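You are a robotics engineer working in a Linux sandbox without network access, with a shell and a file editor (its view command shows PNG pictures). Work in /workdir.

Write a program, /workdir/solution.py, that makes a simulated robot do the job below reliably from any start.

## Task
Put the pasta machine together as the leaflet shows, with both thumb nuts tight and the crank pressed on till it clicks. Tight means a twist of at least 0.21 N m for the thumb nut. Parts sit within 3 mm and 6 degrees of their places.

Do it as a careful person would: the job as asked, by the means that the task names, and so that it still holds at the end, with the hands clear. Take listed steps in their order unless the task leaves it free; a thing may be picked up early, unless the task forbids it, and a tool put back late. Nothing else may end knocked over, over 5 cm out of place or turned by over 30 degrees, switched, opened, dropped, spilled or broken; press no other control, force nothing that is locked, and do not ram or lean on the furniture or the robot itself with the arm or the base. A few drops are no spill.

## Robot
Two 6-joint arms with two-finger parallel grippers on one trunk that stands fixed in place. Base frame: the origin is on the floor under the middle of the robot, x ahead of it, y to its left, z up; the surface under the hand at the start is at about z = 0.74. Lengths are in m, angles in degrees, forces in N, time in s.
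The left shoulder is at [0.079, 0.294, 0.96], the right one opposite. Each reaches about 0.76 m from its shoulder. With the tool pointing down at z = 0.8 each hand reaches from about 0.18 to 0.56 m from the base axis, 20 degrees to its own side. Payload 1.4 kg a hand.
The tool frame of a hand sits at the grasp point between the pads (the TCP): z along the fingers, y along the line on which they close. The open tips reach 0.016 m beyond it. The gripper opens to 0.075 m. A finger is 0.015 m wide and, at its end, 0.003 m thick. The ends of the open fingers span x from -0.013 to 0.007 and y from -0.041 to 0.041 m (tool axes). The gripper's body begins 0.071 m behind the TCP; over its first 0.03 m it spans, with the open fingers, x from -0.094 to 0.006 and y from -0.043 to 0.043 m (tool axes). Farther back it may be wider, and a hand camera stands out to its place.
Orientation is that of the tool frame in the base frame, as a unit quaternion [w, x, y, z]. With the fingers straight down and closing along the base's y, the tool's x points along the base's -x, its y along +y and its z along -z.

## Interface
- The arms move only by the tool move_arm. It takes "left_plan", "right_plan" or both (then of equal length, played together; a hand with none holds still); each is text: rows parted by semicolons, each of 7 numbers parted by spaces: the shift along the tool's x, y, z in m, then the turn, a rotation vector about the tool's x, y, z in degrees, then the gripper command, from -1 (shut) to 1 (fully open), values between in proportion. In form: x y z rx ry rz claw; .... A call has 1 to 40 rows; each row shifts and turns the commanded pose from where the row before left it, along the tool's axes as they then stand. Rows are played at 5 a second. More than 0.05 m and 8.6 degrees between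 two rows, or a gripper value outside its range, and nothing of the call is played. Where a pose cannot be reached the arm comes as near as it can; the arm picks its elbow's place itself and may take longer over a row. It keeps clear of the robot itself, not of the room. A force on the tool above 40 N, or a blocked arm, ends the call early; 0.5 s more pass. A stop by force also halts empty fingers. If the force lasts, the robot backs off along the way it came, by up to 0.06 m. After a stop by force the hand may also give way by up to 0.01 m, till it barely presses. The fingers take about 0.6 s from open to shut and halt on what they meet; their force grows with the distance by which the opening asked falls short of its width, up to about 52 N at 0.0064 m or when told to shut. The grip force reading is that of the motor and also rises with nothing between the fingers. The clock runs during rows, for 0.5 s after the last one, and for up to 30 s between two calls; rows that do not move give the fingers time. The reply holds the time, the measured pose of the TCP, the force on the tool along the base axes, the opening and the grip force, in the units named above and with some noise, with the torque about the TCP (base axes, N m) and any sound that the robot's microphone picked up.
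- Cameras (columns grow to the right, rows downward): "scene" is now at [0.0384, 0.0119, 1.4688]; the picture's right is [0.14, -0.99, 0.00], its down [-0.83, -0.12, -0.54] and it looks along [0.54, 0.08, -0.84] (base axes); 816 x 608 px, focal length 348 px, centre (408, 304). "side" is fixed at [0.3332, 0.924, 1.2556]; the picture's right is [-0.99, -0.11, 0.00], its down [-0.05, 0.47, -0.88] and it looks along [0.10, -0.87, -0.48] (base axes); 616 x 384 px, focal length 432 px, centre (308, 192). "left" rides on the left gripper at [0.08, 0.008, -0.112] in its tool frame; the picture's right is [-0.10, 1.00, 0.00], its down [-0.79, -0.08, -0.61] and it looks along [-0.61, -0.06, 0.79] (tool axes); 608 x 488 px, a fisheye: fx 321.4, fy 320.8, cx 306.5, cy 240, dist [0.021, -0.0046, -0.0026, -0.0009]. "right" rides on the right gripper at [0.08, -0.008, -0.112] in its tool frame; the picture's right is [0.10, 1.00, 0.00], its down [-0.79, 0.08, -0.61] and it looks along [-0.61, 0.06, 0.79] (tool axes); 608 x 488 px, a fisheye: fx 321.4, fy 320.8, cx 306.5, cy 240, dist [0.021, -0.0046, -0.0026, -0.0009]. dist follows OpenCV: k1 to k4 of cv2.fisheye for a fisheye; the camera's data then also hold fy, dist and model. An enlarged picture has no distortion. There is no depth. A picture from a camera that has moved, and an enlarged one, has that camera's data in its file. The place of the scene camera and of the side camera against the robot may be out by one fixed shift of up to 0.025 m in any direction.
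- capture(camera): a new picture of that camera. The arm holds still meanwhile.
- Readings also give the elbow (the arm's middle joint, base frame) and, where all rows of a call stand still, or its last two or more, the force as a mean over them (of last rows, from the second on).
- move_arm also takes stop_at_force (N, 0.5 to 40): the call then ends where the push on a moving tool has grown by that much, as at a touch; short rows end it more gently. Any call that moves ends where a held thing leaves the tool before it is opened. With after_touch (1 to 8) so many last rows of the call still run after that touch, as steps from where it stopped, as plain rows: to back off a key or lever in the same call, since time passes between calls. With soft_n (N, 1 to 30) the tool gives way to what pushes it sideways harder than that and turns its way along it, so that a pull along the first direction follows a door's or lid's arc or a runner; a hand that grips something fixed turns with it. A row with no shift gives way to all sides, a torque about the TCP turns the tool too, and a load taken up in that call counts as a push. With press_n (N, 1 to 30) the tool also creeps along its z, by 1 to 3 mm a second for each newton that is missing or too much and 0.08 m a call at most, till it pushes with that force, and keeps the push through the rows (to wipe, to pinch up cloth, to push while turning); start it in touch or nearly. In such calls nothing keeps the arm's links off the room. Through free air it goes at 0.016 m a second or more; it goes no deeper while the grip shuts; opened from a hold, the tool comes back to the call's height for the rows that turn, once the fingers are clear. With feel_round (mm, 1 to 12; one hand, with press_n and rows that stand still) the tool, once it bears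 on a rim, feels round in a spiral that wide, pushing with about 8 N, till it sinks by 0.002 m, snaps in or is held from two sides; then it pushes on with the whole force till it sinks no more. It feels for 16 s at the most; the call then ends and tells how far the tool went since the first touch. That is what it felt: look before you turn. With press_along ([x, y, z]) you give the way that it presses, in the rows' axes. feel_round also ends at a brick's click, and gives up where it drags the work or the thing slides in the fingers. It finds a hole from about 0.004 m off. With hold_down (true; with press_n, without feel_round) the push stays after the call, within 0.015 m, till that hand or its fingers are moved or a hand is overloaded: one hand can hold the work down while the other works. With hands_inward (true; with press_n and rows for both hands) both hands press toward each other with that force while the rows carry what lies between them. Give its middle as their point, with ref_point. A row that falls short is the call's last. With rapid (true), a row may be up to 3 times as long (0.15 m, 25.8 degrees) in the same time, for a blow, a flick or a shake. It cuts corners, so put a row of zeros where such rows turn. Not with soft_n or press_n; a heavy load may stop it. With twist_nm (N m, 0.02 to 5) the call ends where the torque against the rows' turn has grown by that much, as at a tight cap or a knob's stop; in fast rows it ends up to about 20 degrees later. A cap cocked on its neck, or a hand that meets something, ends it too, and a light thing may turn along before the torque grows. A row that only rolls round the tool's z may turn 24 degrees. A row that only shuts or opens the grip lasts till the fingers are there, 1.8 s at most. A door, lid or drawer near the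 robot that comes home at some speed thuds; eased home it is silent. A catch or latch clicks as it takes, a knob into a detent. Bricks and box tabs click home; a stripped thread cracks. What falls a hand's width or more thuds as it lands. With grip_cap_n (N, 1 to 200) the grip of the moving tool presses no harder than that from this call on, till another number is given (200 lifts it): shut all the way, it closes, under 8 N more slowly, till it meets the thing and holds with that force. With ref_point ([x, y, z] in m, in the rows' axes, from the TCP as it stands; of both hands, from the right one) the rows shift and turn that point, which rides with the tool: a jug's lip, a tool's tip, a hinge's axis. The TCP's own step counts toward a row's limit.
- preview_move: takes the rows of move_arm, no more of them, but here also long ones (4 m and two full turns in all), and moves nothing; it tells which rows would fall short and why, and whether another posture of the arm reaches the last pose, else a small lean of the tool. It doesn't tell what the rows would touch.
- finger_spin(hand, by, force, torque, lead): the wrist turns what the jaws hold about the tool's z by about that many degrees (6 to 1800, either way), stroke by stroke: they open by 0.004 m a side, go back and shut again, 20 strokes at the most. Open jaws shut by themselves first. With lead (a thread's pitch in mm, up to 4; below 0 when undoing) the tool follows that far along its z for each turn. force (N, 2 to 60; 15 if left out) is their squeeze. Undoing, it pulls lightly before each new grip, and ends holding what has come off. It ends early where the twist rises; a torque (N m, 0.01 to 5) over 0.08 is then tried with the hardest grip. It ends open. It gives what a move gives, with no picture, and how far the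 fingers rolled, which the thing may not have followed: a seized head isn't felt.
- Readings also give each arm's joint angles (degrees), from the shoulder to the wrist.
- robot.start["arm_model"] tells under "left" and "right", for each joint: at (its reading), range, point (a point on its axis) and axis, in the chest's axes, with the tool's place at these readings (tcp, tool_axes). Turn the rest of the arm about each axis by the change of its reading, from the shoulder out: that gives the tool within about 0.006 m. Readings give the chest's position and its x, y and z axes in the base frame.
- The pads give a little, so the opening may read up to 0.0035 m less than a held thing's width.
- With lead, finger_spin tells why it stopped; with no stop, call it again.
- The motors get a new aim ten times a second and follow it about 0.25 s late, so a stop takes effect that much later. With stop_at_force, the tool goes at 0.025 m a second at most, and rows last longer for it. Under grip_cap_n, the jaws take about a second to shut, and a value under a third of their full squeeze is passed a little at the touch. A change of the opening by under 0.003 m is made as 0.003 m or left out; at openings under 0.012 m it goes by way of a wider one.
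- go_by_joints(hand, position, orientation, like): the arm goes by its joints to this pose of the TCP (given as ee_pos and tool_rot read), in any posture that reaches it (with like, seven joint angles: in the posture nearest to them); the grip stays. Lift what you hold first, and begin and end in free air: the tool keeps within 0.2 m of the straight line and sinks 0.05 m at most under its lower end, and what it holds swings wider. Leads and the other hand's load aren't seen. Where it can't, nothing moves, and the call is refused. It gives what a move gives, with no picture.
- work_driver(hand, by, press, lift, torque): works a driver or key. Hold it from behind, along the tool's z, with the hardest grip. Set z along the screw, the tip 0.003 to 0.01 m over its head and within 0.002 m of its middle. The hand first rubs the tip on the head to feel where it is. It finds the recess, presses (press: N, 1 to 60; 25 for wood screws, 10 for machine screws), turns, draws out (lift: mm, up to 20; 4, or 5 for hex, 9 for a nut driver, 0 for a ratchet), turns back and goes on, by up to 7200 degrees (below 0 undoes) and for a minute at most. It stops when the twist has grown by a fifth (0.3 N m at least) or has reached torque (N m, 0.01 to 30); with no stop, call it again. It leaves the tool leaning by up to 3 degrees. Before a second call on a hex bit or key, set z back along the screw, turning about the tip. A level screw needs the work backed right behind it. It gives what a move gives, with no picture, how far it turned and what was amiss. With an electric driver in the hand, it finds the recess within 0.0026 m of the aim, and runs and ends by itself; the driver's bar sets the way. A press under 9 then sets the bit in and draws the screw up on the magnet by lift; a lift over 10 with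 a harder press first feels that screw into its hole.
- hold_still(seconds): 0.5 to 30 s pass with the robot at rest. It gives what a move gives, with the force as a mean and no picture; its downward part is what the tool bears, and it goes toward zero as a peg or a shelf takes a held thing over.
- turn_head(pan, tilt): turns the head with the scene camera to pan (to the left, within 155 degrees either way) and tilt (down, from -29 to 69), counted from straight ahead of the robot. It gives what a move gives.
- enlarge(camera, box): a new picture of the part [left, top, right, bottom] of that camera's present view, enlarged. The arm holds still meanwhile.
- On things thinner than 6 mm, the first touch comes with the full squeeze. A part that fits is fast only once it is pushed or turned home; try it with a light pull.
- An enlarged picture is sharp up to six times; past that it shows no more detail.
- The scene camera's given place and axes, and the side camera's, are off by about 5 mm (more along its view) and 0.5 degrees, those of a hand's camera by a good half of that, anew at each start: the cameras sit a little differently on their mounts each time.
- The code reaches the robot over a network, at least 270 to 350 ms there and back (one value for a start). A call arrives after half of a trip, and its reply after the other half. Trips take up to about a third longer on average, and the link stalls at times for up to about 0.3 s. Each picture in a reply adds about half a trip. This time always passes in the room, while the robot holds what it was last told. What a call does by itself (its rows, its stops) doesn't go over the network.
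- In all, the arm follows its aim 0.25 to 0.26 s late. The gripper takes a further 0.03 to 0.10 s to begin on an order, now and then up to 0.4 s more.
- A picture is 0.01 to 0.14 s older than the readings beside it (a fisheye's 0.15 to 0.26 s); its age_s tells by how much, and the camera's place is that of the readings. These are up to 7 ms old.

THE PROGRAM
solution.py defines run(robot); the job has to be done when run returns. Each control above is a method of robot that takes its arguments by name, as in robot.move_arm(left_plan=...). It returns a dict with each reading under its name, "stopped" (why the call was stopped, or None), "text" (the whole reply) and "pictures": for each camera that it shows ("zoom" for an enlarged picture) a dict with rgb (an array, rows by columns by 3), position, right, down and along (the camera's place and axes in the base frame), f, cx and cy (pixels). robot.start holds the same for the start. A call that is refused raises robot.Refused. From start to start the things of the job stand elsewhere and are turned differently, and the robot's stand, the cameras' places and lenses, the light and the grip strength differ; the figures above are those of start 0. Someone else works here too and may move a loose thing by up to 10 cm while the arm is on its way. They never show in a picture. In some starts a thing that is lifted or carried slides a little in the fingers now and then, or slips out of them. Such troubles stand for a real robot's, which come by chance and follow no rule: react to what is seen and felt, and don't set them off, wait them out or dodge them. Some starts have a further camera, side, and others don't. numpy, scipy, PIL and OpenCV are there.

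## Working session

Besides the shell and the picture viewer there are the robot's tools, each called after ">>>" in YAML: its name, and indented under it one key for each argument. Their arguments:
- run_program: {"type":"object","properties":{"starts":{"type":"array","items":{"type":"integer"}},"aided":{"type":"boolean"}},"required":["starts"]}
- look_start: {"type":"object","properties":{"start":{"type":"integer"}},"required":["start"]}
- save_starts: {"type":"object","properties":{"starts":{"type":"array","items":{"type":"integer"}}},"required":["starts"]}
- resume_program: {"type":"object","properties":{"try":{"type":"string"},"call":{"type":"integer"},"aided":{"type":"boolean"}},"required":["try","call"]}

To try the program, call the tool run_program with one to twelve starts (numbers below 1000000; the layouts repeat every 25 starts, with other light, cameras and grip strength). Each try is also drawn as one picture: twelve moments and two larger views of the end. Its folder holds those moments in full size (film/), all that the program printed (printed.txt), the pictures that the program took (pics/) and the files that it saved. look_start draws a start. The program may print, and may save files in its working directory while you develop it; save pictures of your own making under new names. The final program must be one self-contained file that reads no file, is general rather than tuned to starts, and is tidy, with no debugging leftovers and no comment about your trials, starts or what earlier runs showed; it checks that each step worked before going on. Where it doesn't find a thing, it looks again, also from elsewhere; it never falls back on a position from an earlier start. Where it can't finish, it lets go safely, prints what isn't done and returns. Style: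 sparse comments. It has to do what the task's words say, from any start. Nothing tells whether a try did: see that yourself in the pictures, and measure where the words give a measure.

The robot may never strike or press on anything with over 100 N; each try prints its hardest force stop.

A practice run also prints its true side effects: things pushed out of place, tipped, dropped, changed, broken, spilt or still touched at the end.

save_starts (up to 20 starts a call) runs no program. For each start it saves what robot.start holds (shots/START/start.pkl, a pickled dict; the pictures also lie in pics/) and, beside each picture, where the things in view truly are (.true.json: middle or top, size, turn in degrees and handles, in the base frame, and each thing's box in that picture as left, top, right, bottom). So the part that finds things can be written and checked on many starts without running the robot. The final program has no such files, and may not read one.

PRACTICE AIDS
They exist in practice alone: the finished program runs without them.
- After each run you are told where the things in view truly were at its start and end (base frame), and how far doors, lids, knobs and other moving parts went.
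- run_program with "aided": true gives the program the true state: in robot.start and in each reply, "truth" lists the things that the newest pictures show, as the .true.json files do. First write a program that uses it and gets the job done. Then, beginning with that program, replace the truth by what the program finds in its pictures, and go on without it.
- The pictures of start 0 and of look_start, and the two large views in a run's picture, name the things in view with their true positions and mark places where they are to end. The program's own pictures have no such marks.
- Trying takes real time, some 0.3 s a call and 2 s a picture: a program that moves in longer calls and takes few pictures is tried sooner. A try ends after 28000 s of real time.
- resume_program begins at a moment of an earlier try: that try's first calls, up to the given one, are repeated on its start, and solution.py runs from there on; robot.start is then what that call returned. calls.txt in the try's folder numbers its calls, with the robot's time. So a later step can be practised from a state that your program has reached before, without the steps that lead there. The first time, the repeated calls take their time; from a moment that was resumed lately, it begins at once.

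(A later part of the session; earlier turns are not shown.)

```bash
cd /workdir; cat src/20_vision.py src/25_search.py
```

```text
# ---------------------------------------------------------------- pictures

COLOURED, SHINY = (RED, BRASS, BLACK, STEEL), (BRASS, BLACK, STEEL)


def likeness(colours, material, glare=False):
    """How well colours, taken relative to that of the mats, suit a material."""
    red, green, blue = np.moveaxis(np.log(colours + 0.05), -1, 0)
    pink, warm = red + blue - 2 * green, red - blue
    if material == RED:
        return ramp(pink, 0.3, 0.6) * ramp(warm, 0.1, 0.4)
    if material == BRASS:
        return ramp(-pink, 0.05, 0.3) * ramp(warm, 0.15, 0.4)
    if material == BLACK:
        return ramp(-green, 0.4, 0.9) * ramp(-warm, -0.6, -0.3)
    if material == WOOD:
        return ramp(green + glare * warm, 0.15, 0.45) * ramp(warm, 0.15, 0.35) * ramp(-np.abs(pink + 0.08), -0.3, -0.15)
    if material == CREAM:
        tint = ramp(warm + 0.07 * ramp(green, 0.3, 0.5), -0.02, 0.08) * ramp(-warm, -0.46, -0.36)
        return tint * ramp(-np.abs(pink - 0.01), -0.16, -0.08) * ramp(green, -0.5, 0.7)
    if material == MAT:
        return ramp(green - red, -0.16, -0.06) * ramp(-np.abs(blue - green), -0.25, -0.12) * ramp(-np.abs(green), -0.8, -0.4)
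    if material == WHITE:
        return ramp(green, 0.15, 0.45) * ramp(-np.abs(warm - 0.1), -0.45, -0.25)
    if material == CLOTH:
        return ramp(-warm, 0.3, 0.5)
    return ramp(pink + 0.05 * ramp(green, 0.3, 0.6), 0.02, 0.1) * ramp(-pink, -0.42, -0.34) * ramp(-np.abs(warm - 0.03), -0.35, -0.2)


class View:
    """One picture with its lens; pose has the columns right, down, along and position."""

    def __init__(self, picture, white=np.ones(3), glare=False):
        self.image = cv2.GaussianBlur(picture["rgb"].astype(np.float32), (0, 0), 0.7)
        self.focal = np.array([picture["f"], picture.get("fy", picture["f"])])
        self.centre = np.array([picture["cx"], picture["cy"]]) - 0.5
        self.dist = picture["dist"] if picture.get("model") == "fisheye" else None
        u, _, vt = np.linalg.svd(np.c_[picture["right"], picture["down"], picture["along"]])
        self.pose = pose(u @ vt, picture["position"])
        self.white, self.glare = np.float32(white), glare
        self.noise = 1.5 + 1.5 * float(np.median(np.abs(np.diff(self.image[::4], axis=1)).sum(2)))
        self.cache = {}

    def placed(self, M):
        view = copy.copy(self)
        view.pose = M
        return view

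    def halved(self, times):
        if times <= 0:
            return self
        if "half" not in self.cache:
            view = self.cache["half"] = copy.copy(self)
            view.image, view.focal, view.centre = cv2.pyrDown(self.image), self.focal / 2, self.centre / 2
            view.cache = {}
        return self.cache["half"].placed(self.pose).halved(times - 1)

    def cropped(self, pixel, half):
        view = copy.copy(self)
        left, top = np.clip(pixel - half, 0, np.array(self.image.shape[1::-1]) - 32).astype(int)
        right, bottom = np.maximum(pixel + half, 32).astype(int)
        view.image = self.image[top:bottom, left:right].copy()
        view.centre, view.cache = self.centre - (left, top), {}
        return view

    def scale(self, point):
        return self.focal[0] / max(norm(point - self.pose[:3, 3]), 0.08)

    def bend(self, t):
        return t * np.polyval([*self.dist[::-1], 1], t * t)

    def project(self, points):
        if self.dist is None:
            return points[:, :2] / np.maximum(points[:, 2:], 1e-4) * self.focal + self.centre
        r = np.hypot(points[:, 0], points[:, 1]) + 1e-12
        t = np.minimum(np.arctan2(r, points[:, 2]), 1.4)
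        return points[:, :2] * (self.bend(t) / r)[:, None] * self.focal + self.centre

    def pixels(self, points):
        return self.project((np.atleast_2d(points) - self.pose[:3, 3]) @ self.pose[:3, :3])

    def rays(self, pixels):
        p = (np.atleast_2d(pixels) - self.centre) / self.focal
        if self.dist is None:
            return unit(np.c_[p, np.ones(len(p))]) @ self.pose[:3, :3].T
        grid = np.linspace(0, 1.4, 400)
        t = np.interp(np.hypot(p[:, 0], p[:, 1]), self.bend(grid), grid)
        return np.c_[unit(p) * np.sin(t)[:, None], np.cos(t)] @ self.pose[:3, :3].T

    def on_plane(self, pixels, z):
        rays = self.rays(pixels)
        return self.pose[:3, 3] + rays * ((z - self.pose[2, 3]) / np.minimum(rays[:, 2:], -0.01))

    def shows(self, pixels, margin=3):
        ok = np.all((pixels > margin) & (pixels < np.array(self.image.shape[1::-1]) - 1 - margin), axis=-1)
        return ok & (np.linalg.norm((pixels - self.centre) / self.focal, axis=-1) < (9 if self.dist is None else 1.03))

    def colours(self, pixels):
        maps = pixels.reshape(len(pixels), -1, 2).astype(np.float32)
        found = cv2.remap(self.image, maps, None, cv2.INTER_LINEAR, borderMode=cv2.BORDER_REPLICATE)
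        return found.reshape(*pixels.shape[:-1], 3)

    def like(self, material):
        if material not in self.cache:
            self.cache[material] = likeness(self.image / self.white, material, self.glare)
        return self.cache[material]

    def ridges(self):
        """How much of an edge there is near each pixel, for eight directions of its normal."""
        if "ridges" not in self.cache:
            gx, gy = (cv2.Sobel(self.image, cv2.CV_32F, a, 1 - a, scale=0.25) for a in (1, 0))
            xx, yy, xy = ((a * b).sum(2) for a, b in ((gx, gx), (gy, gy), (gx, gy)))
            layers = []
            for phi in np.arange(8) * np.pi / 4:
                lead = np.maximum((xx - yy) * np.float32(np.cos(phi)) + xy * np.float32(2 * np.sin(phi)), 0)
                layer = (lead / (xx + yy + 1e-3)) ** 2 * lead / (lead + np.float32((4 * self.noise) ** 2))
                layers.append((layer + cv2.dilate(layer, np.ones((3, 3), np.uint8))) / 2)
            self.cache["ridges"] = np.array(layers)
        return self.cache["ridges"]


def trace(bodies, eye, rays):
    """What rays meet first among bodies, each given as (shape, pose)."""
    depth, normal = np.full(len(rays), np.inf), np.zeros_like(rays)
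    material, owner = np.full(len(rays), OTHER), np.full(len(rays), -1)
    for index, (shape, M) in enumerate(bodies):
        t, n, m = shape.cast(apply(inv(M), eye), rays @ M[:3, :3])
        nearer = t < depth
        depth[nearer], normal[nearer], material[nearer], owner[nearer] = t[nearer], n[nearer], m[nearer], index
    return depth, normal, material, owner


Outline = namedtuple("Outline", "points pixels normals materials weights")


def outline(view, shape, M, others=(), step=5):
    """The visible edges of a shape at pose M, with the material on either side of each."""
    eye, scale = view.pose[:3, 3], view.scale(apply(M, shape.middle))
    points, tangents = shape.edges(apply(inv(M), eye), np.clip(step / scale, shape.size / 70, shape.size / 12))
    seen = apply(M, points)
    pixels = view.pixels(seen)
    along = view.pixels(apply(M, points + 1e-4 * tangents)) - pixels
    length = np.linalg.norm(along, axis=1) / (1e-4 * scale)
    keep = view.shows(pixels) & (length > 0.2)
    points, pixels, distance = points[keep], pixels[keep], np.linalg.norm(seen[keep] - eye, axis=1)
    normals = unit(along[keep] @ [[0, 1], [-1, 0]])
    reach = normals * ((0.6 * MM + shape.size / 300) * view.focal[0] / distance)[:, None]
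    found = trace([(shape, M), *others], eye, view.rays(np.vstack([pixels - reach, pixels + reach])))
    depth, normal, material, owner = (a.reshape(2, len(points), *a.shape[1:]) for a in found)
    behind = np.minimum(depth - distance, 1)
    own = (owner == 0) & (np.abs(behind) < 7 * MM)
    contrast = material[0] != material[1]
    crease = (np.abs((normal[0] * normal[1]).sum(1)) < 0.8) | (np.abs(behind[0] - behind[1]) > 7 * MM)
    weights = np.minimum(length[keep], 1) * np.where(contrast, 1, np.where(material[0] == BLACK, 0.15 + 0.25 * view.glare, 0.5))
    keep = own.any(0) & (own | (behind > -2 * MM)).all(0) & (contrast | crease)
    return Outline(points[keep], pixels[keep], normals[keep], material.T[keep], weights[keep])


# ---------------------------------------------------------------- fitting shapes to pictures

def peaks(profiles):
    a, b, c = profiles[:, :-2], profiles[:, 1:-1], profiles[:, 2:]
    peak = (b > a) & (b >= c)
    return peak, np.where(peak, 0.5 * (a - c) / np.minimum(a - 2 * b + c, -1e-6), 0)


def sides(line):
    """For each telling material, the outline points that border it, and on which side it lies."""
    for material in COLOURED:
        sign = np.diff((line.materials == material).astype(int), axis=1)[:, 0]
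        rows = np.flatnonzero(sign * (line.materials.min(1) == material))
        if len(rows):
            yield material, rows, sign[rows]


def edge_candidates(view, line, reach):
    """Offsets along each outline point's normal at which an edge lies, and how well each suits."""
    steps = np.arange(-reach - 3, reach + 4)
    pixels = line.pixels[:, None] + steps[None, :, None] * line.normals[:, None]
    aside = 1.5 * (line.normals @ [[0, -1], [1, 0]])[:, None]
    left, middle, right = (view.colours(pixels + k * aside) for k in (-1, 0, 1))
    colours = (left + middle + right) / 3
    slope = np.linalg.norm(colours[:, 3:-1] - colours[:, 1:-3], axis=2)
    across = np.linalg.norm(right - left, axis=2)[:, 3:-3] / 1.5
    peak, offsets = peaks(slope)
    power = slope[:, 1:-1] ** 2
    faintest = 3 * view.noise * np.clip(colours[:, 3:-3].mean(2) / 90, 0.45, 1)
    suits = peak * power / (power + faintest ** 2) * (power / (power + across ** 2 + 1e-6)) ** 2
    for material, rows, sign in sides(line):
        like = likeness(colours[rows] / view.white, material)
        rise = sign[:, None] * (like[:, 4:] + like[:, 3:-1] - like[:, 1:-3] - like[:, :-4]) / 2
        peak, finer = peaks(rise)
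        rise = rise[:, 1:-1]
        untinted = 0.7 if view.glare and material in SHINY else 0.35
        plain, tinted = suits[rows] * np.clip(untinted + 0.9 * rise, 0.1, 1), 0.7 * peak * np.maximum(rise, 0) ** 2
        tinted *= cv2.dilate(plain, np.ones((1, 5), np.uint8)) < 0.6
        suits[rows], offsets[rows] = np.maximum(plain, tinted), np.where(tinted > plain, finer, offsets[rows])
    return steps[3:-3] + offsets, suits


def nudged(M, middle, step):
    centre, R = apply(M, middle), expm(step[3:])
    return pose(R, centre + step[:3] - R @ centre) @ M


Fit = namedtuple("Fit", "pose support evidence information")


def fit(view, shape, M, spread, others=(), blur=2 * MM, finest=0.2 * MM, anchor=None):
    """Draws a shape onto the picture's edges; spread (3 x mm, 3 x degrees) says how far it may lie from anchor."""
    anchor = M if anchor is None else anchor
    prior = np.diag((np.array(spread) * ([MM] * 3 + [np.pi / 180] * 3)) ** -2.0)
    scale = view.scale(apply(M, shape.middle))
    finest = max(finest, shape.roughness, 0.9 / scale)
    stages = np.geomspace(max(blur, finest), finest, 2 + int(1.5 * np.log2(max(blur / finest, 1))))
    for width in stages:
        level = max(0, int(np.log2(width * scale / 1.2)))
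        small, sigma = view.halved(level), width * scale / 2 ** level
        line = outline(small, shape, M, others)
        if len(line.points) < 8:
            return Fit(M, 0.0, 0.0, prior * 0)
        offsets, suits = edge_candidates(small, line, int(3 * sigma) + 2)
        J = np.stack([((small.pixels(apply(nudged(M, shape.middle, 1e-5 * e), line.points)) - line.pixels)
                       * line.normals).sum(1) / 1e-5 for e in np.eye(6)], 1)
        away = np.r_[apply(M, shape.middle) - apply(anchor, shape.middle), logm(M @ inv(anchor))]
        step = np.zeros(6)
        for _ in range(6):
            shares = suits * np.exp(-0.5 * ((offsets - (J @ step)[:, None]) / sigma) ** 2)
            total = shares.sum(1)
            weights = 0.3 * line.weights * total / (total + 0.15) / sigma ** 2
            information = J.T @ (J * weights[:, None])
            aims = (shares * offsets).sum(1) / (total + 1e-9)
            step = np.linalg.solve(information + prior, J.T @ (weights * aims) - prior @ away)
        M = nudged(M, shape.middle, step)
    support = float(np.average(shares.max(1), weights=line.weights))
    return Fit(M, support, (support - 0.25) * np.sqrt(line.weights.sum()), information)


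def slide(view, shape, M, reach, others=(), grain=None):
    """The best place for a shape within reach of M, by shifts in the picture alone, and its score."""
    centre = apply(M, shape.middle)
    small = view.halved(int(round(np.log2((grain or min(shape.size / 45, shape.girth / 12)) * view.scale(centre)))))
    line = outline(small, shape, M, others, step=2.5)
    if len(line.points) < 8:
        return M, 0.0
    n = int(reach * small.scale(centre)) + 1
    moves = np.mgrid[-n:n + 1, -n:n + 1].reshape(2, -1).T
    moves = moves[np.hypot(*moves.T) <= n]
    height, width = small.image.shape[:2]

    def under(layer, pixels, first=0):
        x, y = np.round(pixels).astype(np.int32).T
        index = (first * height + y) * width + x
        return layer.take(index[None] + (moves[:, 1] * width + moves[:, 0])[:, None], mode="clip")

    bins = np.round(np.arctan2(line.normals[:, 1], line.normals[:, 0]) * 8 / np.pi).astype(np.int32) % 8
    suits = under(small.ridges(), line.pixels, bins)
    for material, rows, sign in sides(line):
        inward = 1.4 * sign[:, None] * line.normals[rows]
        rise = np.subtract(*(under(small.like(material), line.pixels[rows] + k * inward) for k in (1, -1)))
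        suits[:, rows] = np.maximum(suits[:, rows] * np.clip(0.35 + 0.9 * rise, 0.1, 1), 0.8 * rise)
    scores = suits @ line.weights / line.weights.sum()
    ray = small.rays(small.pixels(centre) + moves[scores.argmax()])[0]
    eye = view.pose[:3, 3]
    return shift(eye + ray * norm(centre - eye) - centre) @ M, float(scores.max())


def refine(view, shape, M, spread, others=(), reach=8 * MM, blur=1.5 * MM, enough=0.0):
    """Fits a shape from where it is expected and from nearby; until the support is enough, from more starts."""
    random, scale = np.random.default_rng(1), np.array(spread) * ([MM] * 3 + [np.pi / 180] * 3)

    def worth(found):
        away = np.r_[apply(found.pose, shape.middle) - apply(M, shape.middle), logm(found.pose @ inv(M))]
        return found.evidence - 0.03 * min(norm(away / scale), 7) ** 2

    starts = (M, slide(view, shape, M, reach, others)[0])
    best = max((fit(view, shape, start, spread, others, blur, anchor=M) for start in starts), key=worth)
    for i in range(36):
        if best.support >= enough:
            break
        start = nudged((M, best.pose)[i % 2], shape.middle, scale * random.normal(size=6))
        start = slide(view, shape, start, reach, others)[0]
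        best = max(best, fit(view, shape, start, spread, others, 2 * blur, anchor=M), key=worth)
    return best
# ---------------------------------------------------------------- searching a picture

def covered(view, bodies, margin=0):
    mask = np.zeros(view.image.shape[:2], np.uint8)
    for shape, M in bodies:
        for solid in shape.solids:
            corners = view.pixels(apply(M, list(itertools.product(*zip(solid.lo - margin, solid.hi + margin)))))
            if np.abs(corners).max() < 2e4:
                cv2.fillConvexPoly(mask, cv2.convexHull(np.round(corners).astype(np.int32)), 1)
    return mask


def seeds(view, kind, region, known, count):
    """The pixels within a region of the table that look most like a part of this kind."""
    size = kind.shape.size
    ring = view.pixels(np.c_[region, np.full(len(region), MAT_Z)])
    scale = view.scale(view.on_plane(np.array(view.image.shape[1::-1]) / 2, MAT_Z)[0])
    level = max(0, int(round(np.log2(size * scale / 45))))
    small, width = view.halved(level), size * scale / 2 ** level
    free = cv2.fillPoly(np.zeros(small.image.shape[:2], np.uint8), [np.int32(ring.clip(-2e4, 2e4) / 2 ** level)], 1)
    free = np.float32(free > covered(small, known, MM))
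    like, girth, logs = small.like(kind.colour), kind.girth * width / size, np.log(small.image + 20)
    coloured = cv2.GaussianBlur(like * free, (0, 0), girth / 3) - 0.8 * cv2.GaussianBlur(like, (0, 0), girth)
    ground = np.log(cv2.medianBlur(np.uint8(small.image), 2 * int(1.5 * girth) + 1) + np.float32(20))
    odd = cv2.GaussianBlur(np.float32(ramp(np.abs(logs - ground).max(2), 0.1, 0.3)) * free, (0, 0), girth / 3)
    free *= 1 - 0.8 * ramp(cv2.GaussianBlur(small.like(CLOTH), (0, 0), girth / 2), 0.05, 0.25)
    fields = [field * free for field in (coloured * (0.3 + odd), odd * (0.3 + cv2.GaussianBlur(like, (0, 0), girth / 3)))]
    for i in range(count):
        _, value, _, peak = cv2.minMaxLoc(fields[i % 2])
        for field in fields:
            cv2.circle(field, peak, int(girth) + 1, 0, -1)
        if value > 0.02:
            yield np.array(peak) * 2.0 ** level


def lying(kind, R, xy, floor):
    """The pose of a part that lies turned by R with its middle over xy; floor gives the height under points."""
    skin = apply(R, kind.shape.skin(kind.shape.size / 12) - kind.shape.middle)
    return shift(*xy, kind.lift + np.max(floor(xy + 0.8 * skin[:, :2]) - skin[:, 2])) @ R @ shift(-kind.shape.middle)


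def lying_at(view, kind, R, pixel, floor):
    M = lying(kind, R, view.on_plane(pixel, MAT_Z + kind.girth / 2)[0, :2], floor)
    return lying(kind, R, view.on_plane(pixel, apply(M, kind.shape.middle)[2])[0, :2], floor)


def agreement(view, shape, M, others):
    """How well the colours inside a shape's outline suit its materials and differ from those round it."""
    points, middle = apply(M, shape.skin(shape.size / 16)), apply(M, shape.middle)
    pixels = view.pixels(points + 0.1 * (middle - points))
    pixels = pixels[view.shows(pixels)]
    _, _, material, owner = trace([(shape, M), *others], view.pose[:3, 3], view.rays(pixels))
    mine = (owner == 0) & (material != HOLE)
    if mine.sum() < 0.35 * len(points):
        return 0.0
    colours, material = view.colours(pixels[mine]) / view.white, material[mine]
    rim = outline(view, shape, M)
    outside = np.vstack([rim.pixels + side * rim.normals * 3 * MM * view.scale(middle) for side in SIDES])
    outside = outside[trace([(shape, M)], view.pose[:3, 3], view.rays(outside))[3] < 0][::2]
    if not len(outside):
        return 0.0
    apart = np.abs(np.log(colours[::2, None] + 0.2) - np.log(view.colours(outside) / view.white + 0.2)).max(2)
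    distinct = ramp(np.mean(ramp(np.percentile(apart, 25, axis=1), 0.04, 0.14)), 0.1, 0.55)
    return float(distinct * np.mean([max(likeness(colours[material == m], m, view.glare).mean(),
                                         (0.7 if view.glare else 0.3) * (m in SHINY)) for m in set(material)]))


def merit_of(view, shape, found, others):
    return found.support * (0.2 + 0.8 * agreement(view, shape, found.pose, others))


def overlaps(shape, M, bodies):
    skin = apply(M, shape.skin())
    depths = (-other.distance(apply(inv(N), skin)) for other, N in bodies)
    return any(np.mean(depth > -0.5 * MM) > 0.15 or np.mean(depth > 3 * MM) > 0.03 for depth in depths)


def identify(view, kind, pixel, floor, others, tilt=8, slanted=False):
    """The pose that best explains the picture round a pixel, with its merit."""
    shape, trials = kind.shape, []
    view, ray = view.cropped(pixel, 1.1 * shape.size * view.scale(view.on_plane(pixel, MAT_Z)[0]) + 20), view.rays(pixel)
    pixel = view.pixels(view.pose[:3, 3] + ray)[0]
    near = [(s, M) for s, M in others if norm(view.pixels(apply(M, s.middle))[0] - pixel)
            < 0.6 * (s.size + shape.size) * view.scale(apply(M, s.middle))]
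    for R in kind.slants(300) if slanted else kind.attitudes(6 if shape.size > 4 * kind.girth else 12):
        M, score = slide(view, shape, lying_at(view, kind, R, pixel, floor), 0.35 * shape.size, near)
        trials.append((score, R, M))
    trials.sort(key=lambda trial: -trial[0])
    trials = trials[:12] if slanted else trials[:3] + [
        t for rest in kind.rests for t in [t for t in trials if angle(t[1][2, :3], rest[2, :3]) < 1][:1 + view.glare]]
    best = (0.0, None)
    for _, R, M in {trial[0]: trial for trial in trials}.values():
        M = lying_at(view, kind, R, view.pixels(apply(M, shape.middle))[0], floor)
        found = fit(view, shape, M, (30, 30, 3, tilt, tilt, 15), near, blur=shape.size / 35, finest=shape.size / 300)
        merit = merit_of(view, shape, found, near)
        if merit > best[0] and not overlaps(shape, found.pose, near):
            best = (merit, found.pose)
    return best


def mistaken(view, kind, merit, M, floor, others):
    """Whether what looks like a gear is rather a nut, or the other way round."""
    rival = KINDS.get({"gear": "nut", "nut": "gear"}.get(kind.name))
    return bool(rival) and identify(view, rival, view.pixels(apply(M, kind.shape.middle))[0], floor, others)[0] > merit + 0.03


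def search(view, kind, count, region, floor, known, tilt=8, hints=()):
    """Poses for parts of a kind, the best first, each with its merit; hints are poses that they had before."""
    shape, found = kind.shape, []

    def distinct():
        kept = []
        for merit, M in sorted((f for f in found if f[0] > 0), key=lambda f: -f[0]):
            middle = apply(M, shape.middle)
            apart = [np.cross(apply(N, shape.middle) - middle, unit(middle - view.pose[:3, 3])) for _, N in kept]
            if all(norm(v) > 0.55 * kind.girth for v in apart) and not overlaps(shape, M, [(shape, N) for _, N in kept]):
                kept.append((merit, M))
        return kept

    for M in hints:
        again = refine(view, shape, M, (2, 2, 1, 2, 2, 2), known, 4 * MM)
        moved = np.linalg.norm(apply(again.pose, shape.corners) - apply(M, shape.corners), axis=1).max()
        merit = merit_of(view, shape, again, known)
        found.append((merit + 0.08, M) if moved < 5 * MM and merit > 0.2 else (merit, again.pose))
    for pixel in seeds(view, kind, region, known, 4 * count + 12):
        sure = [(shape, M) for merit, M in distinct() if merit > 0.45]
        if len(sure) >= count:
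            break
        if trace(sure, view.pose[:3, 3], view.rays(pixel))[3][0] < 0:
            merit, M = identify(view, kind, pixel, floor, known, tilt)
            found += [] if 0.15 < merit < 0.45 and mistaken(view, kind, merit, M, floor, known) else [(merit, M)]
    return distinct()


def plan_view(view, centre, half, grain, hidden):
    """Points of a grid on the mats' level, the colour at each, and whether it can be seen."""
    axis = np.arange(-half, half, grain)
    points = np.stack(np.meshgrid(centre[0] + axis, centre[1] + axis, [MAT_Z]), -1)[:, :, 0]
    pixels = view.pixels(points.reshape(-1, 3)).reshape(*points.shape[:2], 2)
    blocked = cv2.remap(covered(view, hidden), pixels.astype(np.float32), None, cv2.INTER_NEAREST)
    return points, view.colours(pixels), view.shows(pixels) & (blocked == 0)


def mat_colour(view, centre, hidden):
    """The mats are the least red stretch of the table."""
    _, colours, seen = plan_view(view, centre, 0.5, 0.01, hidden)
    colours = colours[seen] + 3
    colours = colours[np.abs(np.log(colours[:, 1] / np.median(colours[:, 1])) - 0.1) < 0.5]
    order = np.argsort(colours[:, 0] * np.maximum(1, colours[:, 2] / colours[:, 1]) ** 3 / colours[:, 1])
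    return np.float32(np.median(colours[order[:len(order) // 12]], 0) - 3)


def find_mats(view, centre, hidden):
    grain, shape = 4 * MM, SHAPES["mat"]
    points, colours, seen = plan_view(view, centre, 0.75, grain, hidden)
    like = np.float32(np.where(seen, likeness(colours / view.white, MAT), 0.4))
    offsets = np.stack(np.meshgrid(*[np.arange(-62, 63) * grain] * 2), -1)
    scores = []
    for yaw in range(0, 180, 3):
        out = (np.abs(offsets @ turn(Z, yaw)[:2, :2]) - shape.hi[:2]).max(-1)
        inside, rim, band = out < 0, (out < 0) & (out > -0.016), (out > 0) & (out < 0.016)
        scores.append(cv2.filter2D(like, -1, np.float32(inside / inside.sum() + rim / rim.sum() - 2 * band / band.sum())))
    best, mats = np.max(scores, 0) * (np.linalg.norm(points[..., :2] - centre, axis=-1) < 0.55), []
    for _ in range(2):
        peak = np.unravel_index(best.argmax(), best.shape)
        M = pose(turn(Z, 3 * np.argmax([s[peak] for s in scores])), (*points[peak][:2], TABLE_Z))
        mats.append((float(best[peak]), fit(view, shape, M, (4, 4, 2, 0.5, 0.5, 2), hidden, blur=4 * MM).pose))
        best[np.linalg.norm(points - points[peak], axis=-1) < 0.3] = 0
    return mats
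```

```bash
cd /workdir; cat src/30_kin.py src/35_hand.py src/40_arm.py
```

```text
# ---------------------------------------------------------------- arm geometry

def spin(k, angles):
    """Rotations about axis k, one for each angle (degrees), as poses."""
    c, s = np.cos(np.radians(angles)), np.sin(np.radians(angles))
    i, j = (k + 1) % 3, (k + 2) % 3
    M = np.zeros(np.shape(angles) + (4, 4))
    M[..., k, k] = M[..., 3, 3] = 1
    M[..., i, i], M[..., j, j], M[..., j, i], M[..., i, j] = c, c, s, -s
    return M


class Linkage:
    """Six joints in degrees: swing, shoulder, elbow, wrist pitch, wrist yaw and roll."""

    SHOULDER, UPPER, FORE, WRIST, TCP = 0.02, 0.264, (0.245, 0.06), 0.074, (0.044, 0, 0.1663)
    AXES = (2, 1, 1, 1, 2, 0)
    LISTED = [0, 1, 3, 4, 5, 6]
    STIFFNESS = np.radians([80, 80, 80, 10, 10, 10])

    def __init__(self, start, name):
        model, side = start["arm_model"][name], 1 if name == "right" else -1
        self.base = np.r_[model["point"][0][:2], model["point"][1][2]] + np.round(start["chest position"], 3)
        self.signs, self.zeros = np.array([side, 1, 1, 1, -side, side]), np.array([0, 0, 90, 0, 90, 0])
        self.low, self.high = np.sort([self.from_listed(ends) for ends in np.array(model["range"]).T], axis=0)
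        self.links = [shift(self.base), shift(self.SHOULDER, 0, 0), shift(0, 0, self.UPPER),
                      shift(self.FORE[0], 0, self.FORE[1]), shift(self.WRIST, 0, 0), np.eye(4)]
        self.tool = turn(Y, 90) @ shift(self.TCP)

    def from_listed(self, angles):
        return (np.asarray(angles)[self.LISTED] - self.zeros) * self.signs

    def chain(self, q):
        frames = [np.eye(4)]
        for i, (link, k) in enumerate(zip(self.links, self.AXES)):
            frames.append(frames[-1] @ link @ spin(k, q[..., i]))
        return frames[1:]

    def forward(self, q):
        return self.chain(q)[-1] @ self.tool

    def deflection(self, q, force, point):
        """How far the joints' commands must lead for the hand to exert a force at a point (tool axes)."""
        frames = self.chain(q)
        place = (frames[-1] @ self.tool @ np.r_[point, 1])[..., :3]
        torques = [(M[..., :3, k] * np.cross(place - M[..., :3, 3], force)).sum(-1) for M, k in zip(frames, self.AXES)]
        return np.stack(torques, -1) / self.STIFFNESS

    def inverse(self, T):
        """Joint angles for tool poses, and how many degrees they keep from the joints' ends."""
        wrist = T[..., :3, 3] - T[..., :3, :3] @ self.TCP - self.base
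        swung = np.degrees(np.arctan2(wrist[..., 1], wrist[..., 0]))
        R = spin(2, -swung)[..., :3, :3] @ T[..., :3, :3]
        y, z = R[..., 1], R[..., 2]
        pitch = np.arctan2(-z[..., 2], z[..., 0])
        out = np.hypot(wrist[..., 0], wrist[..., 1]) - self.SHOULDER - self.WRIST * np.cos(pitch)
        up = wrist[..., 2] + self.WRIST * np.sin(pitch)
        span, fore = np.hypot(out, up), np.hypot(*self.FORE)
        cosine = (self.UPPER ** 2 + span ** 2 - fore ** 2) / (2 * self.UPPER * span)
        shoulder = np.arctan2(out, up) - np.arccos(np.clip(cosine, -1, 1))
        slope = (np.arctan2(self.UPPER * np.cos(shoulder) - up, out - self.UPPER * np.sin(shoulder))
                 + np.arctan2(self.FORE[1], self.FORE[0]))
        top = np.stack([np.sin(pitch), 0 * pitch, np.cos(pitch)], -1)
        roll = np.arctan2((y * top).sum(-1), (y * np.cross(top, z)).sum(-1))
        angles = [shoulder, slope - shoulder, pitch - slope, np.arcsin(np.clip(z[..., 1], -1, 1)), roll]
        q = wrap(np.stack([swung, *np.degrees(angles)], -1))
        return q, np.where(cosine < 1, self.margin(q), -90)

    def margin(self, q):
        stretch = (q[..., 2] + 66) / 2
        return np.minimum(np.minimum(q - self.low, self.high - q).min(-1), stretch)
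# ---------------------------------------------------------------- the hand's shape

FINGER_SECTIONS = ((16, -7, 3), (-10, -29, 7), (-40, -58, 17), (-55, -94, 22), (-72, -94, 22))
PALM = [Box((-94, 7), (-43, 43), (-101, -69), HAND), Rod(2, (-44, 0), (-140, -101), 33, HAND),
        Box((-85, -3), (-42, 42), (-205, -135), HAND)]
CAMERA = [Box((70, 110), (-24, 24), (-137, -96), HAND), Box((-15, 75), (-8, 8), (-130, -110), HAND)]
LINKS = [Shape([Rod(2, (0, 0), (-100, 25), 42, OTHER)]),
         Shape([Box((-25, 25), (-32, 32), (-20, 180), OTHER), Box((-32, 32), (-44, 44), (180, 295), OTHER)]),
         Shape([Box((-25, 90), (-44, 44), (0, 85), OTHER), Box((90, 275), (-32, 32), (35, 85), OTHER)]),
         Shape([Box((-25, 105), (-38, 38), (-30, 65), OTHER)])]
BULGES = ((2, (0.12, 0, 0.06), 0.04), (2, (0.19, 0, 0.06), 0.04), (2, (0.25, 0, 0.06), 0.04),
          (3, (0.02, 0, 0.017), 0.052), (3, (0.075, 0, 0.017), 0.052))
BALLS = (((-0.044, 0, -0.085), 0.06), ((-0.044, 0, -0.17), 0.06), ((0.09, 0, -0.116), 0.035))
FULL_GAP, TIP = 75 * MM, 16 * MM * Z


def finger(inner, side=1, extra=0):
    rings = [((back - extra, 6.5 + extra), sorted([side * (inner - extra / 2), side * (inner + thick + extra)]),
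              z + extra * (z > 0)) for z, back, thick in FINGER_SECTIONS]
    return [Taper(a, b, HAND) for a, b in zip(rings, rings[1:])]


def hand_shape(opening):
    """The hand as it hides things from its camera, a little larger than life."""
    return Shape(PALM + [solid for side in SIDES for solid in finger(opening / MM / 2, side, 2)])


class Field:
    """Distances from some solids, tabulated."""

    def __init__(self, solids, grain, reach):
        shape = Shape(solids)
        self.lo, self.grain = shape.lo - reach, grain
        grid = np.stack(np.meshgrid(*map(np.arange, self.lo, shape.hi + reach, [grain] * 3), indexing="ij"), -1)
        self.table = np.float32([shape.distance(layer.reshape(-1, 3)).reshape(layer.shape[:2]) for layer in grid])

    def __call__(self, *coordinates):
        index = [np.clip((c - lo) / self.grain + 0.5, 0, n - 1).astype(np.int32)
                 for c, lo, n in zip(coordinates, self.lo.tolist(), self.table.shape)]
        return self.table[tuple(index)]


FINGER_FIELD, BODY_FIELD = Field(finger(0), MM, 30 * MM), Field(PALM + CAMERA, 3 * MM, 40 * MM)


def in_tool(tools, points):
    tools, points = np.float32(tools), np.float32(points)
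    return tools[:, :3, :3].transpose(0, 2, 1) @ (points.T[None] - tools[:, :3, 3:])


def clearance(tools, narrow, wide, points):
    """How near the points come to the hand at each tool pose, with its opening between narrow and wide."""
    room = np.full(len(tools), 0.03)
    narrow, wide = (np.broadcast_to(np.float32(v) / 2, len(tools))[:, None] for v in (narrow, wide))
    for i in range(0, len(tools) if len(points) else 0, 40):
        part = slice(i, i + 40)
        x, y, z = in_tool(tools[part], points).transpose(1, 0, 2)
        out = np.abs(y) - np.clip(np.abs(y), narrow[part], wide[part])
        room[part] = np.minimum(FINGER_FIELD(x, out, z).min(1), BODY_FIELD(x, y, z).min(1) - 3 * MM)
    return room


def extremes(tools, wide):
    """The hand's outermost points at each tool pose; the first eight are the finger tips'."""
    tips = np.array([(x, s * y, z, s) for z, back, thick in (FINGER_SECTIONS[0], FINGER_SECTIONS[3])
                     for x in (back, 6.5) for y in (0, thick) for s in SIDES])
    rest = np.vstack([Shape([solid]).corners for solid in (PALM[0], PALM[2], CAMERA[0])])
    local = np.vstack([tips[:, :3] * MM, rest]) + np.multiply.outer(
        np.broadcast_to(wide, len(tools)) / 2, np.outer(np.r_[tips[:, 3], np.zeros(len(rest))], Y))
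    return local @ tools[:, :3, :3].transpose(0, 2, 1) + tools[:, None, :3, 3]
# ---------------------------------------------------------------- moving and looking

class Trouble(Exception):
    """A move or a check has failed; the step may be tried again."""


class Link:
    def __init__(self, robot):
        self.robot, self.reading, self.clicks = robot, dict(robot.start), 0

    def call(self, control, **arguments):
        try:
            reply = getattr(self.robot, control)(**arguments)
        except self.robot.Refused as refusal:
            raise Trouble(f"{control} was refused: {refusal}") from refusal
        self.clicks += any(sound in str(reply.get("heard")) for sound in ("snap", "click"))
        self.reading.update({key: value for key, value in reply.items() if key != "pictures"})
        return reply

    def picture(self, camera, box=None):
        if box is None:
            return self.call("capture", camera=camera)["pictures"][camera]
        return self.call("enlarge", camera=camera, box=[int(v) for v in box])["pictures"]["zoom"]


class Arm(Linkage):
    """An arm with its calibration: a shift of the base, joint offsets, and the camera's seat on the hand."""

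    SPREAD = np.r_[[0.012] * 3, [1.5] * 3, [4] * 3, [0.0025] * 3, [0.006] * 3]
    PLAY, STICK = 0.15, 0.2

    def __init__(self, link, name):
        super().__init__(link.robot.start, name)
        self.link, self.name = link, name
        self.errors, self.calibrated = np.zeros(15), False
        self.read = self.reading()
        self.command, self.sag, self.way, self.slack = self.read.copy(), np.zeros(6), np.zeros(6), 0.0
        self.lens = View(link.robot.start["pictures"][name])
        self.mount = inv(self.forward(self.read)) @ self.lens.pose
        self.tints, self.claw, self.load = [], 1.0, None

    def value(self, key):
        return np.array(self.link.reading[f"{self.name}_{key}"])

    def reading(self):
        """The joint angles, sharpened by the tool's pose, which is read more finely."""
        q = self.from_listed(self.value("joint angles"))
        T = pose(Rotation.from_quat(np.roll(self.value("tool_rot"), -1)).as_matrix(), self.value("ee_pos"))
        back, weights = inv(self.forward(q)), np.repeat([1e4, 1e3], 3)
        J = np.array([untwist(back @ A) * weights / 0.01 for A in self.forward(q + 0.01 * np.eye(6))]).T
        return q + np.linalg.solve(J.T @ J + np.eye(6) / 0.04 ** 2, J.T @ (untwist(back @ T) * weights))

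    def update(self):
        before, self.read = self.read, self.reading()
        self.slack = float(np.clip(self.slack - (self.read - before)[0], -self.PLAY, self.PLAY))

    @property
    def q(self):
        return self.read + self.slack * np.eye(6)[0]

    @property
    def opening(self):
        return float(self.value("finger_gap"))

    def tool_at(self, q, errors=None):
        errors = self.errors if errors is None else errors
        return shift(errors[:3]) @ self.forward(q + errors[3:9])

    def camera_at(self, q, errors=None):
        errors = self.errors if errors is None else errors
        return self.tool_at(q, errors) @ self.mount @ twist(errors[9:])

    @property
    def pose(self):
        return self.tool_at(self.q)

    def bodies(self, q=None):
        q = self.q if q is None else q
        return [*zip(LINKS, self.chain(q)), (Shape(hand_shape(self.opening).solids + CAMERA), self.tool_at(q))]

    def solve(self, T):
        q, margin = self.inverse(shift(-self.errors[:3]) @ T)
        q = q - self.errors[3:9]
        return q, np.where(margin > -90, self.margin(q), -90)

    def rows(self, commands):
        """The rows that lead through commanded joint angles, each with the angles at its end."""
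        last = self.command
        for q in np.clip(commands, self.low + 0.2, self.high - 0.2):
            for n in itertools.count(1):
                between = np.linspace(last, q, n + 1)
                poses = self.forward(between)
                steps = np.array([untwist(inv(A) @ B) for A, B in zip(poses, poses[1:])])
                steps[:, 3:] = np.degrees(steps[:, 3:])
                if np.all(np.linalg.norm(steps.reshape(-1, 2, 3), axis=2) < (0.045, 8.3)):
                    break
            yield from zip((" ".join(f"{v:.6f}" for v in (*step, self.claw)) for step in steps), between[1:])
            last = q

    def play(self, commands):
        """Plays commanded joint angles, and tells why that was cut short, if it was."""
        rows = list(self.rows(commands))
        for first in range(0, len(rows), 40):
            texts, aims = zip(*rows[first:first + 40])
            give = self.command - self.read
            reply = self.link.call("move_arm", **{f"{self.name}_plan": "; ".join(texts)})
            self.update()
            self.command = aims[-1]
            track(self)  #dev
            stopped = reply["stopped"] or next((key for key in reply if "out of reach" in key), None)
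            if stopped:
                self.command = self.read + (self.sag + self.bearing(self.read) if reply["stopped"] else give)
                self.way = np.zeros(6)
                return stopped
        return None

    def follow(self, path, forces=None):
        """Takes the joints along a path, leading each by its sag, its friction, and the forces to exert on the way."""
        commands, last = [], self.q
        for q, exerted in zip(path, forces or itertools.repeat(())):
            self.way = np.where(np.abs(q - last) > 0.06, np.sign(q - last), self.way)
            commands.append(q + self.sag + self.lead() + self.bearing(q, exerted))
            last = q
        return self.play(commands)

    def bearing(self, q, forces=()):
        if self.load:
            kind = self.load.part.kind
            forces = [*forces, (WEIGHTS[kind.name] * Z, apply(self.load.pose, kind.shape.middle))]
        return sum(self.deflection(q, force, point) for force, point in forces)

    def lead(self):
        return self.way * (self.STICK + self.PLAY * np.eye(6)[0])

    def twist(self):
        """The torque about the roll joint, by how far it trails its command."""
        return float(((self.command - self.read - self.sag - self.lead()) * self.STIFFNESS)[5])

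    def joints(self, poses):
        q, margin = self.solve(np.asarray(poses))
        if np.min(margin) < 0.5:
            raise Trouble(f"out of the {self.name} arm's reach")
        return q

    def straight(self, T, step=0.02, start=None):
        """Joint angles along the straight way to a pose."""
        start = self.pose if start is None else start
        distance, degrees = gap(start, T)
        n = int(max(distance / step, degrees / 7)) + 1
        return self.joints([blend(start, T, (i + 1) / n) for i in range(n)])

    def run(self, path, within=2 * MM, tries=3):
        """Follows a path through free air and corrects the end by the readings."""
        drift = self.sag - np.clip(self.sag, -0.7, 0.7)
        self.sag, self.command = self.sag - drift, self.command - drift
        goal, sag, before = path[-1], self.sag, np.inf
        for _ in range(tries):
            stopped = self.follow(path)
            distance, degrees = gap(self.pose, self.tool_at(goal))
            if stopped or distance > max(0.7 * before, within + 6 * MM):
                self.sag = sag
                self.follow([self.q])
                raise Trouble(f"the {self.name} arm was stopped: {stopped or 'something is in its way'}")
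            miss, before, path = goal - self.q, distance, [goal]
            self.sag = self.sag + np.clip(miss, -3, 3) * np.where(np.abs(miss) > 0.3, 1, 0.7)
            if distance < within and degrees < 0.6 + 300 * within:
                return

    def go(self, T, within=2 * MM, step=0.02, tries=3):
        self.run(self.straight(T, step), within, tries)

    def bear(self, q, force, rows=2):
        """Pushes with the finger tips from a posture."""
        return self.follow([q] * rows, [[(force, TIP)]] * rows)

    def touch(self, T, direction, beyond, step=0.004):
        """Moves to a pose at which something should be met, and aims a little beyond it."""
        return self.follow(self.straight(shift(direction * beyond) @ T, step))

    def set_opening(self, opening):
        self.claw = float(np.clip(2 * opening / FULL_GAP - 1, -1, 1))

    def openings(self):
        """The least and the greatest opening on the way to the one asked for."""
        return sorted([self.opening, self.opening if self.load else (self.claw + 1) / 2 * FULL_GAP])

    def grip(self, opening):
        self.set_opening(opening)
        self.play([self.command])

    def look(self, points=None):
        """A picture from the hand, enlarged round some points, and the hand as it stands in it."""
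        box = None
        if points is not None:
            pixels = self.lens.placed(self.camera_at(self.q)).pixels(points)
            size = np.array(self.lens.image.shape[1::-1])
            middle = np.clip((pixels.min(0) + pixels.max(0)) / 2, 70, size - 70)
            half = np.clip(np.ptp(pixels, axis=0) / 2 + 8, 55, 190)
            box = [*np.maximum(middle - half, 0), *np.minimum(middle + half, size)]
        picture = self.link.picture(self.name, box)
        self.update()
        view = View(picture, 95 * np.median(self.tints, 0), True)
        return view.placed(self.camera_at(self.q)), (hand_shape(self.opening), self.pose)

    def calibrate(self, sights, shape, F):
        """Fits the errors to sights of a shape at pose F: joint angles with its pose as the camera saw it."""
        def residuals(scaled):
            rows = [scaled]
            for q, seen in sights:
                M = self.camera_at(q, scaled * self.SPREAD) @ seen
                rows += [(apply(M, shape.middle) - apply(F, shape.middle)) / (0.8 * MM), logm(M @ inv(F)) / 0.003]
            return np.concatenate(rows)

        best = least_squares(residuals, self.errors / self.SPREAD, loss="soft_l1", f_scale=2.5)
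        self.errors = best.x * self.SPREAD
        return best.fun[15:].reshape(-1, 6)
```

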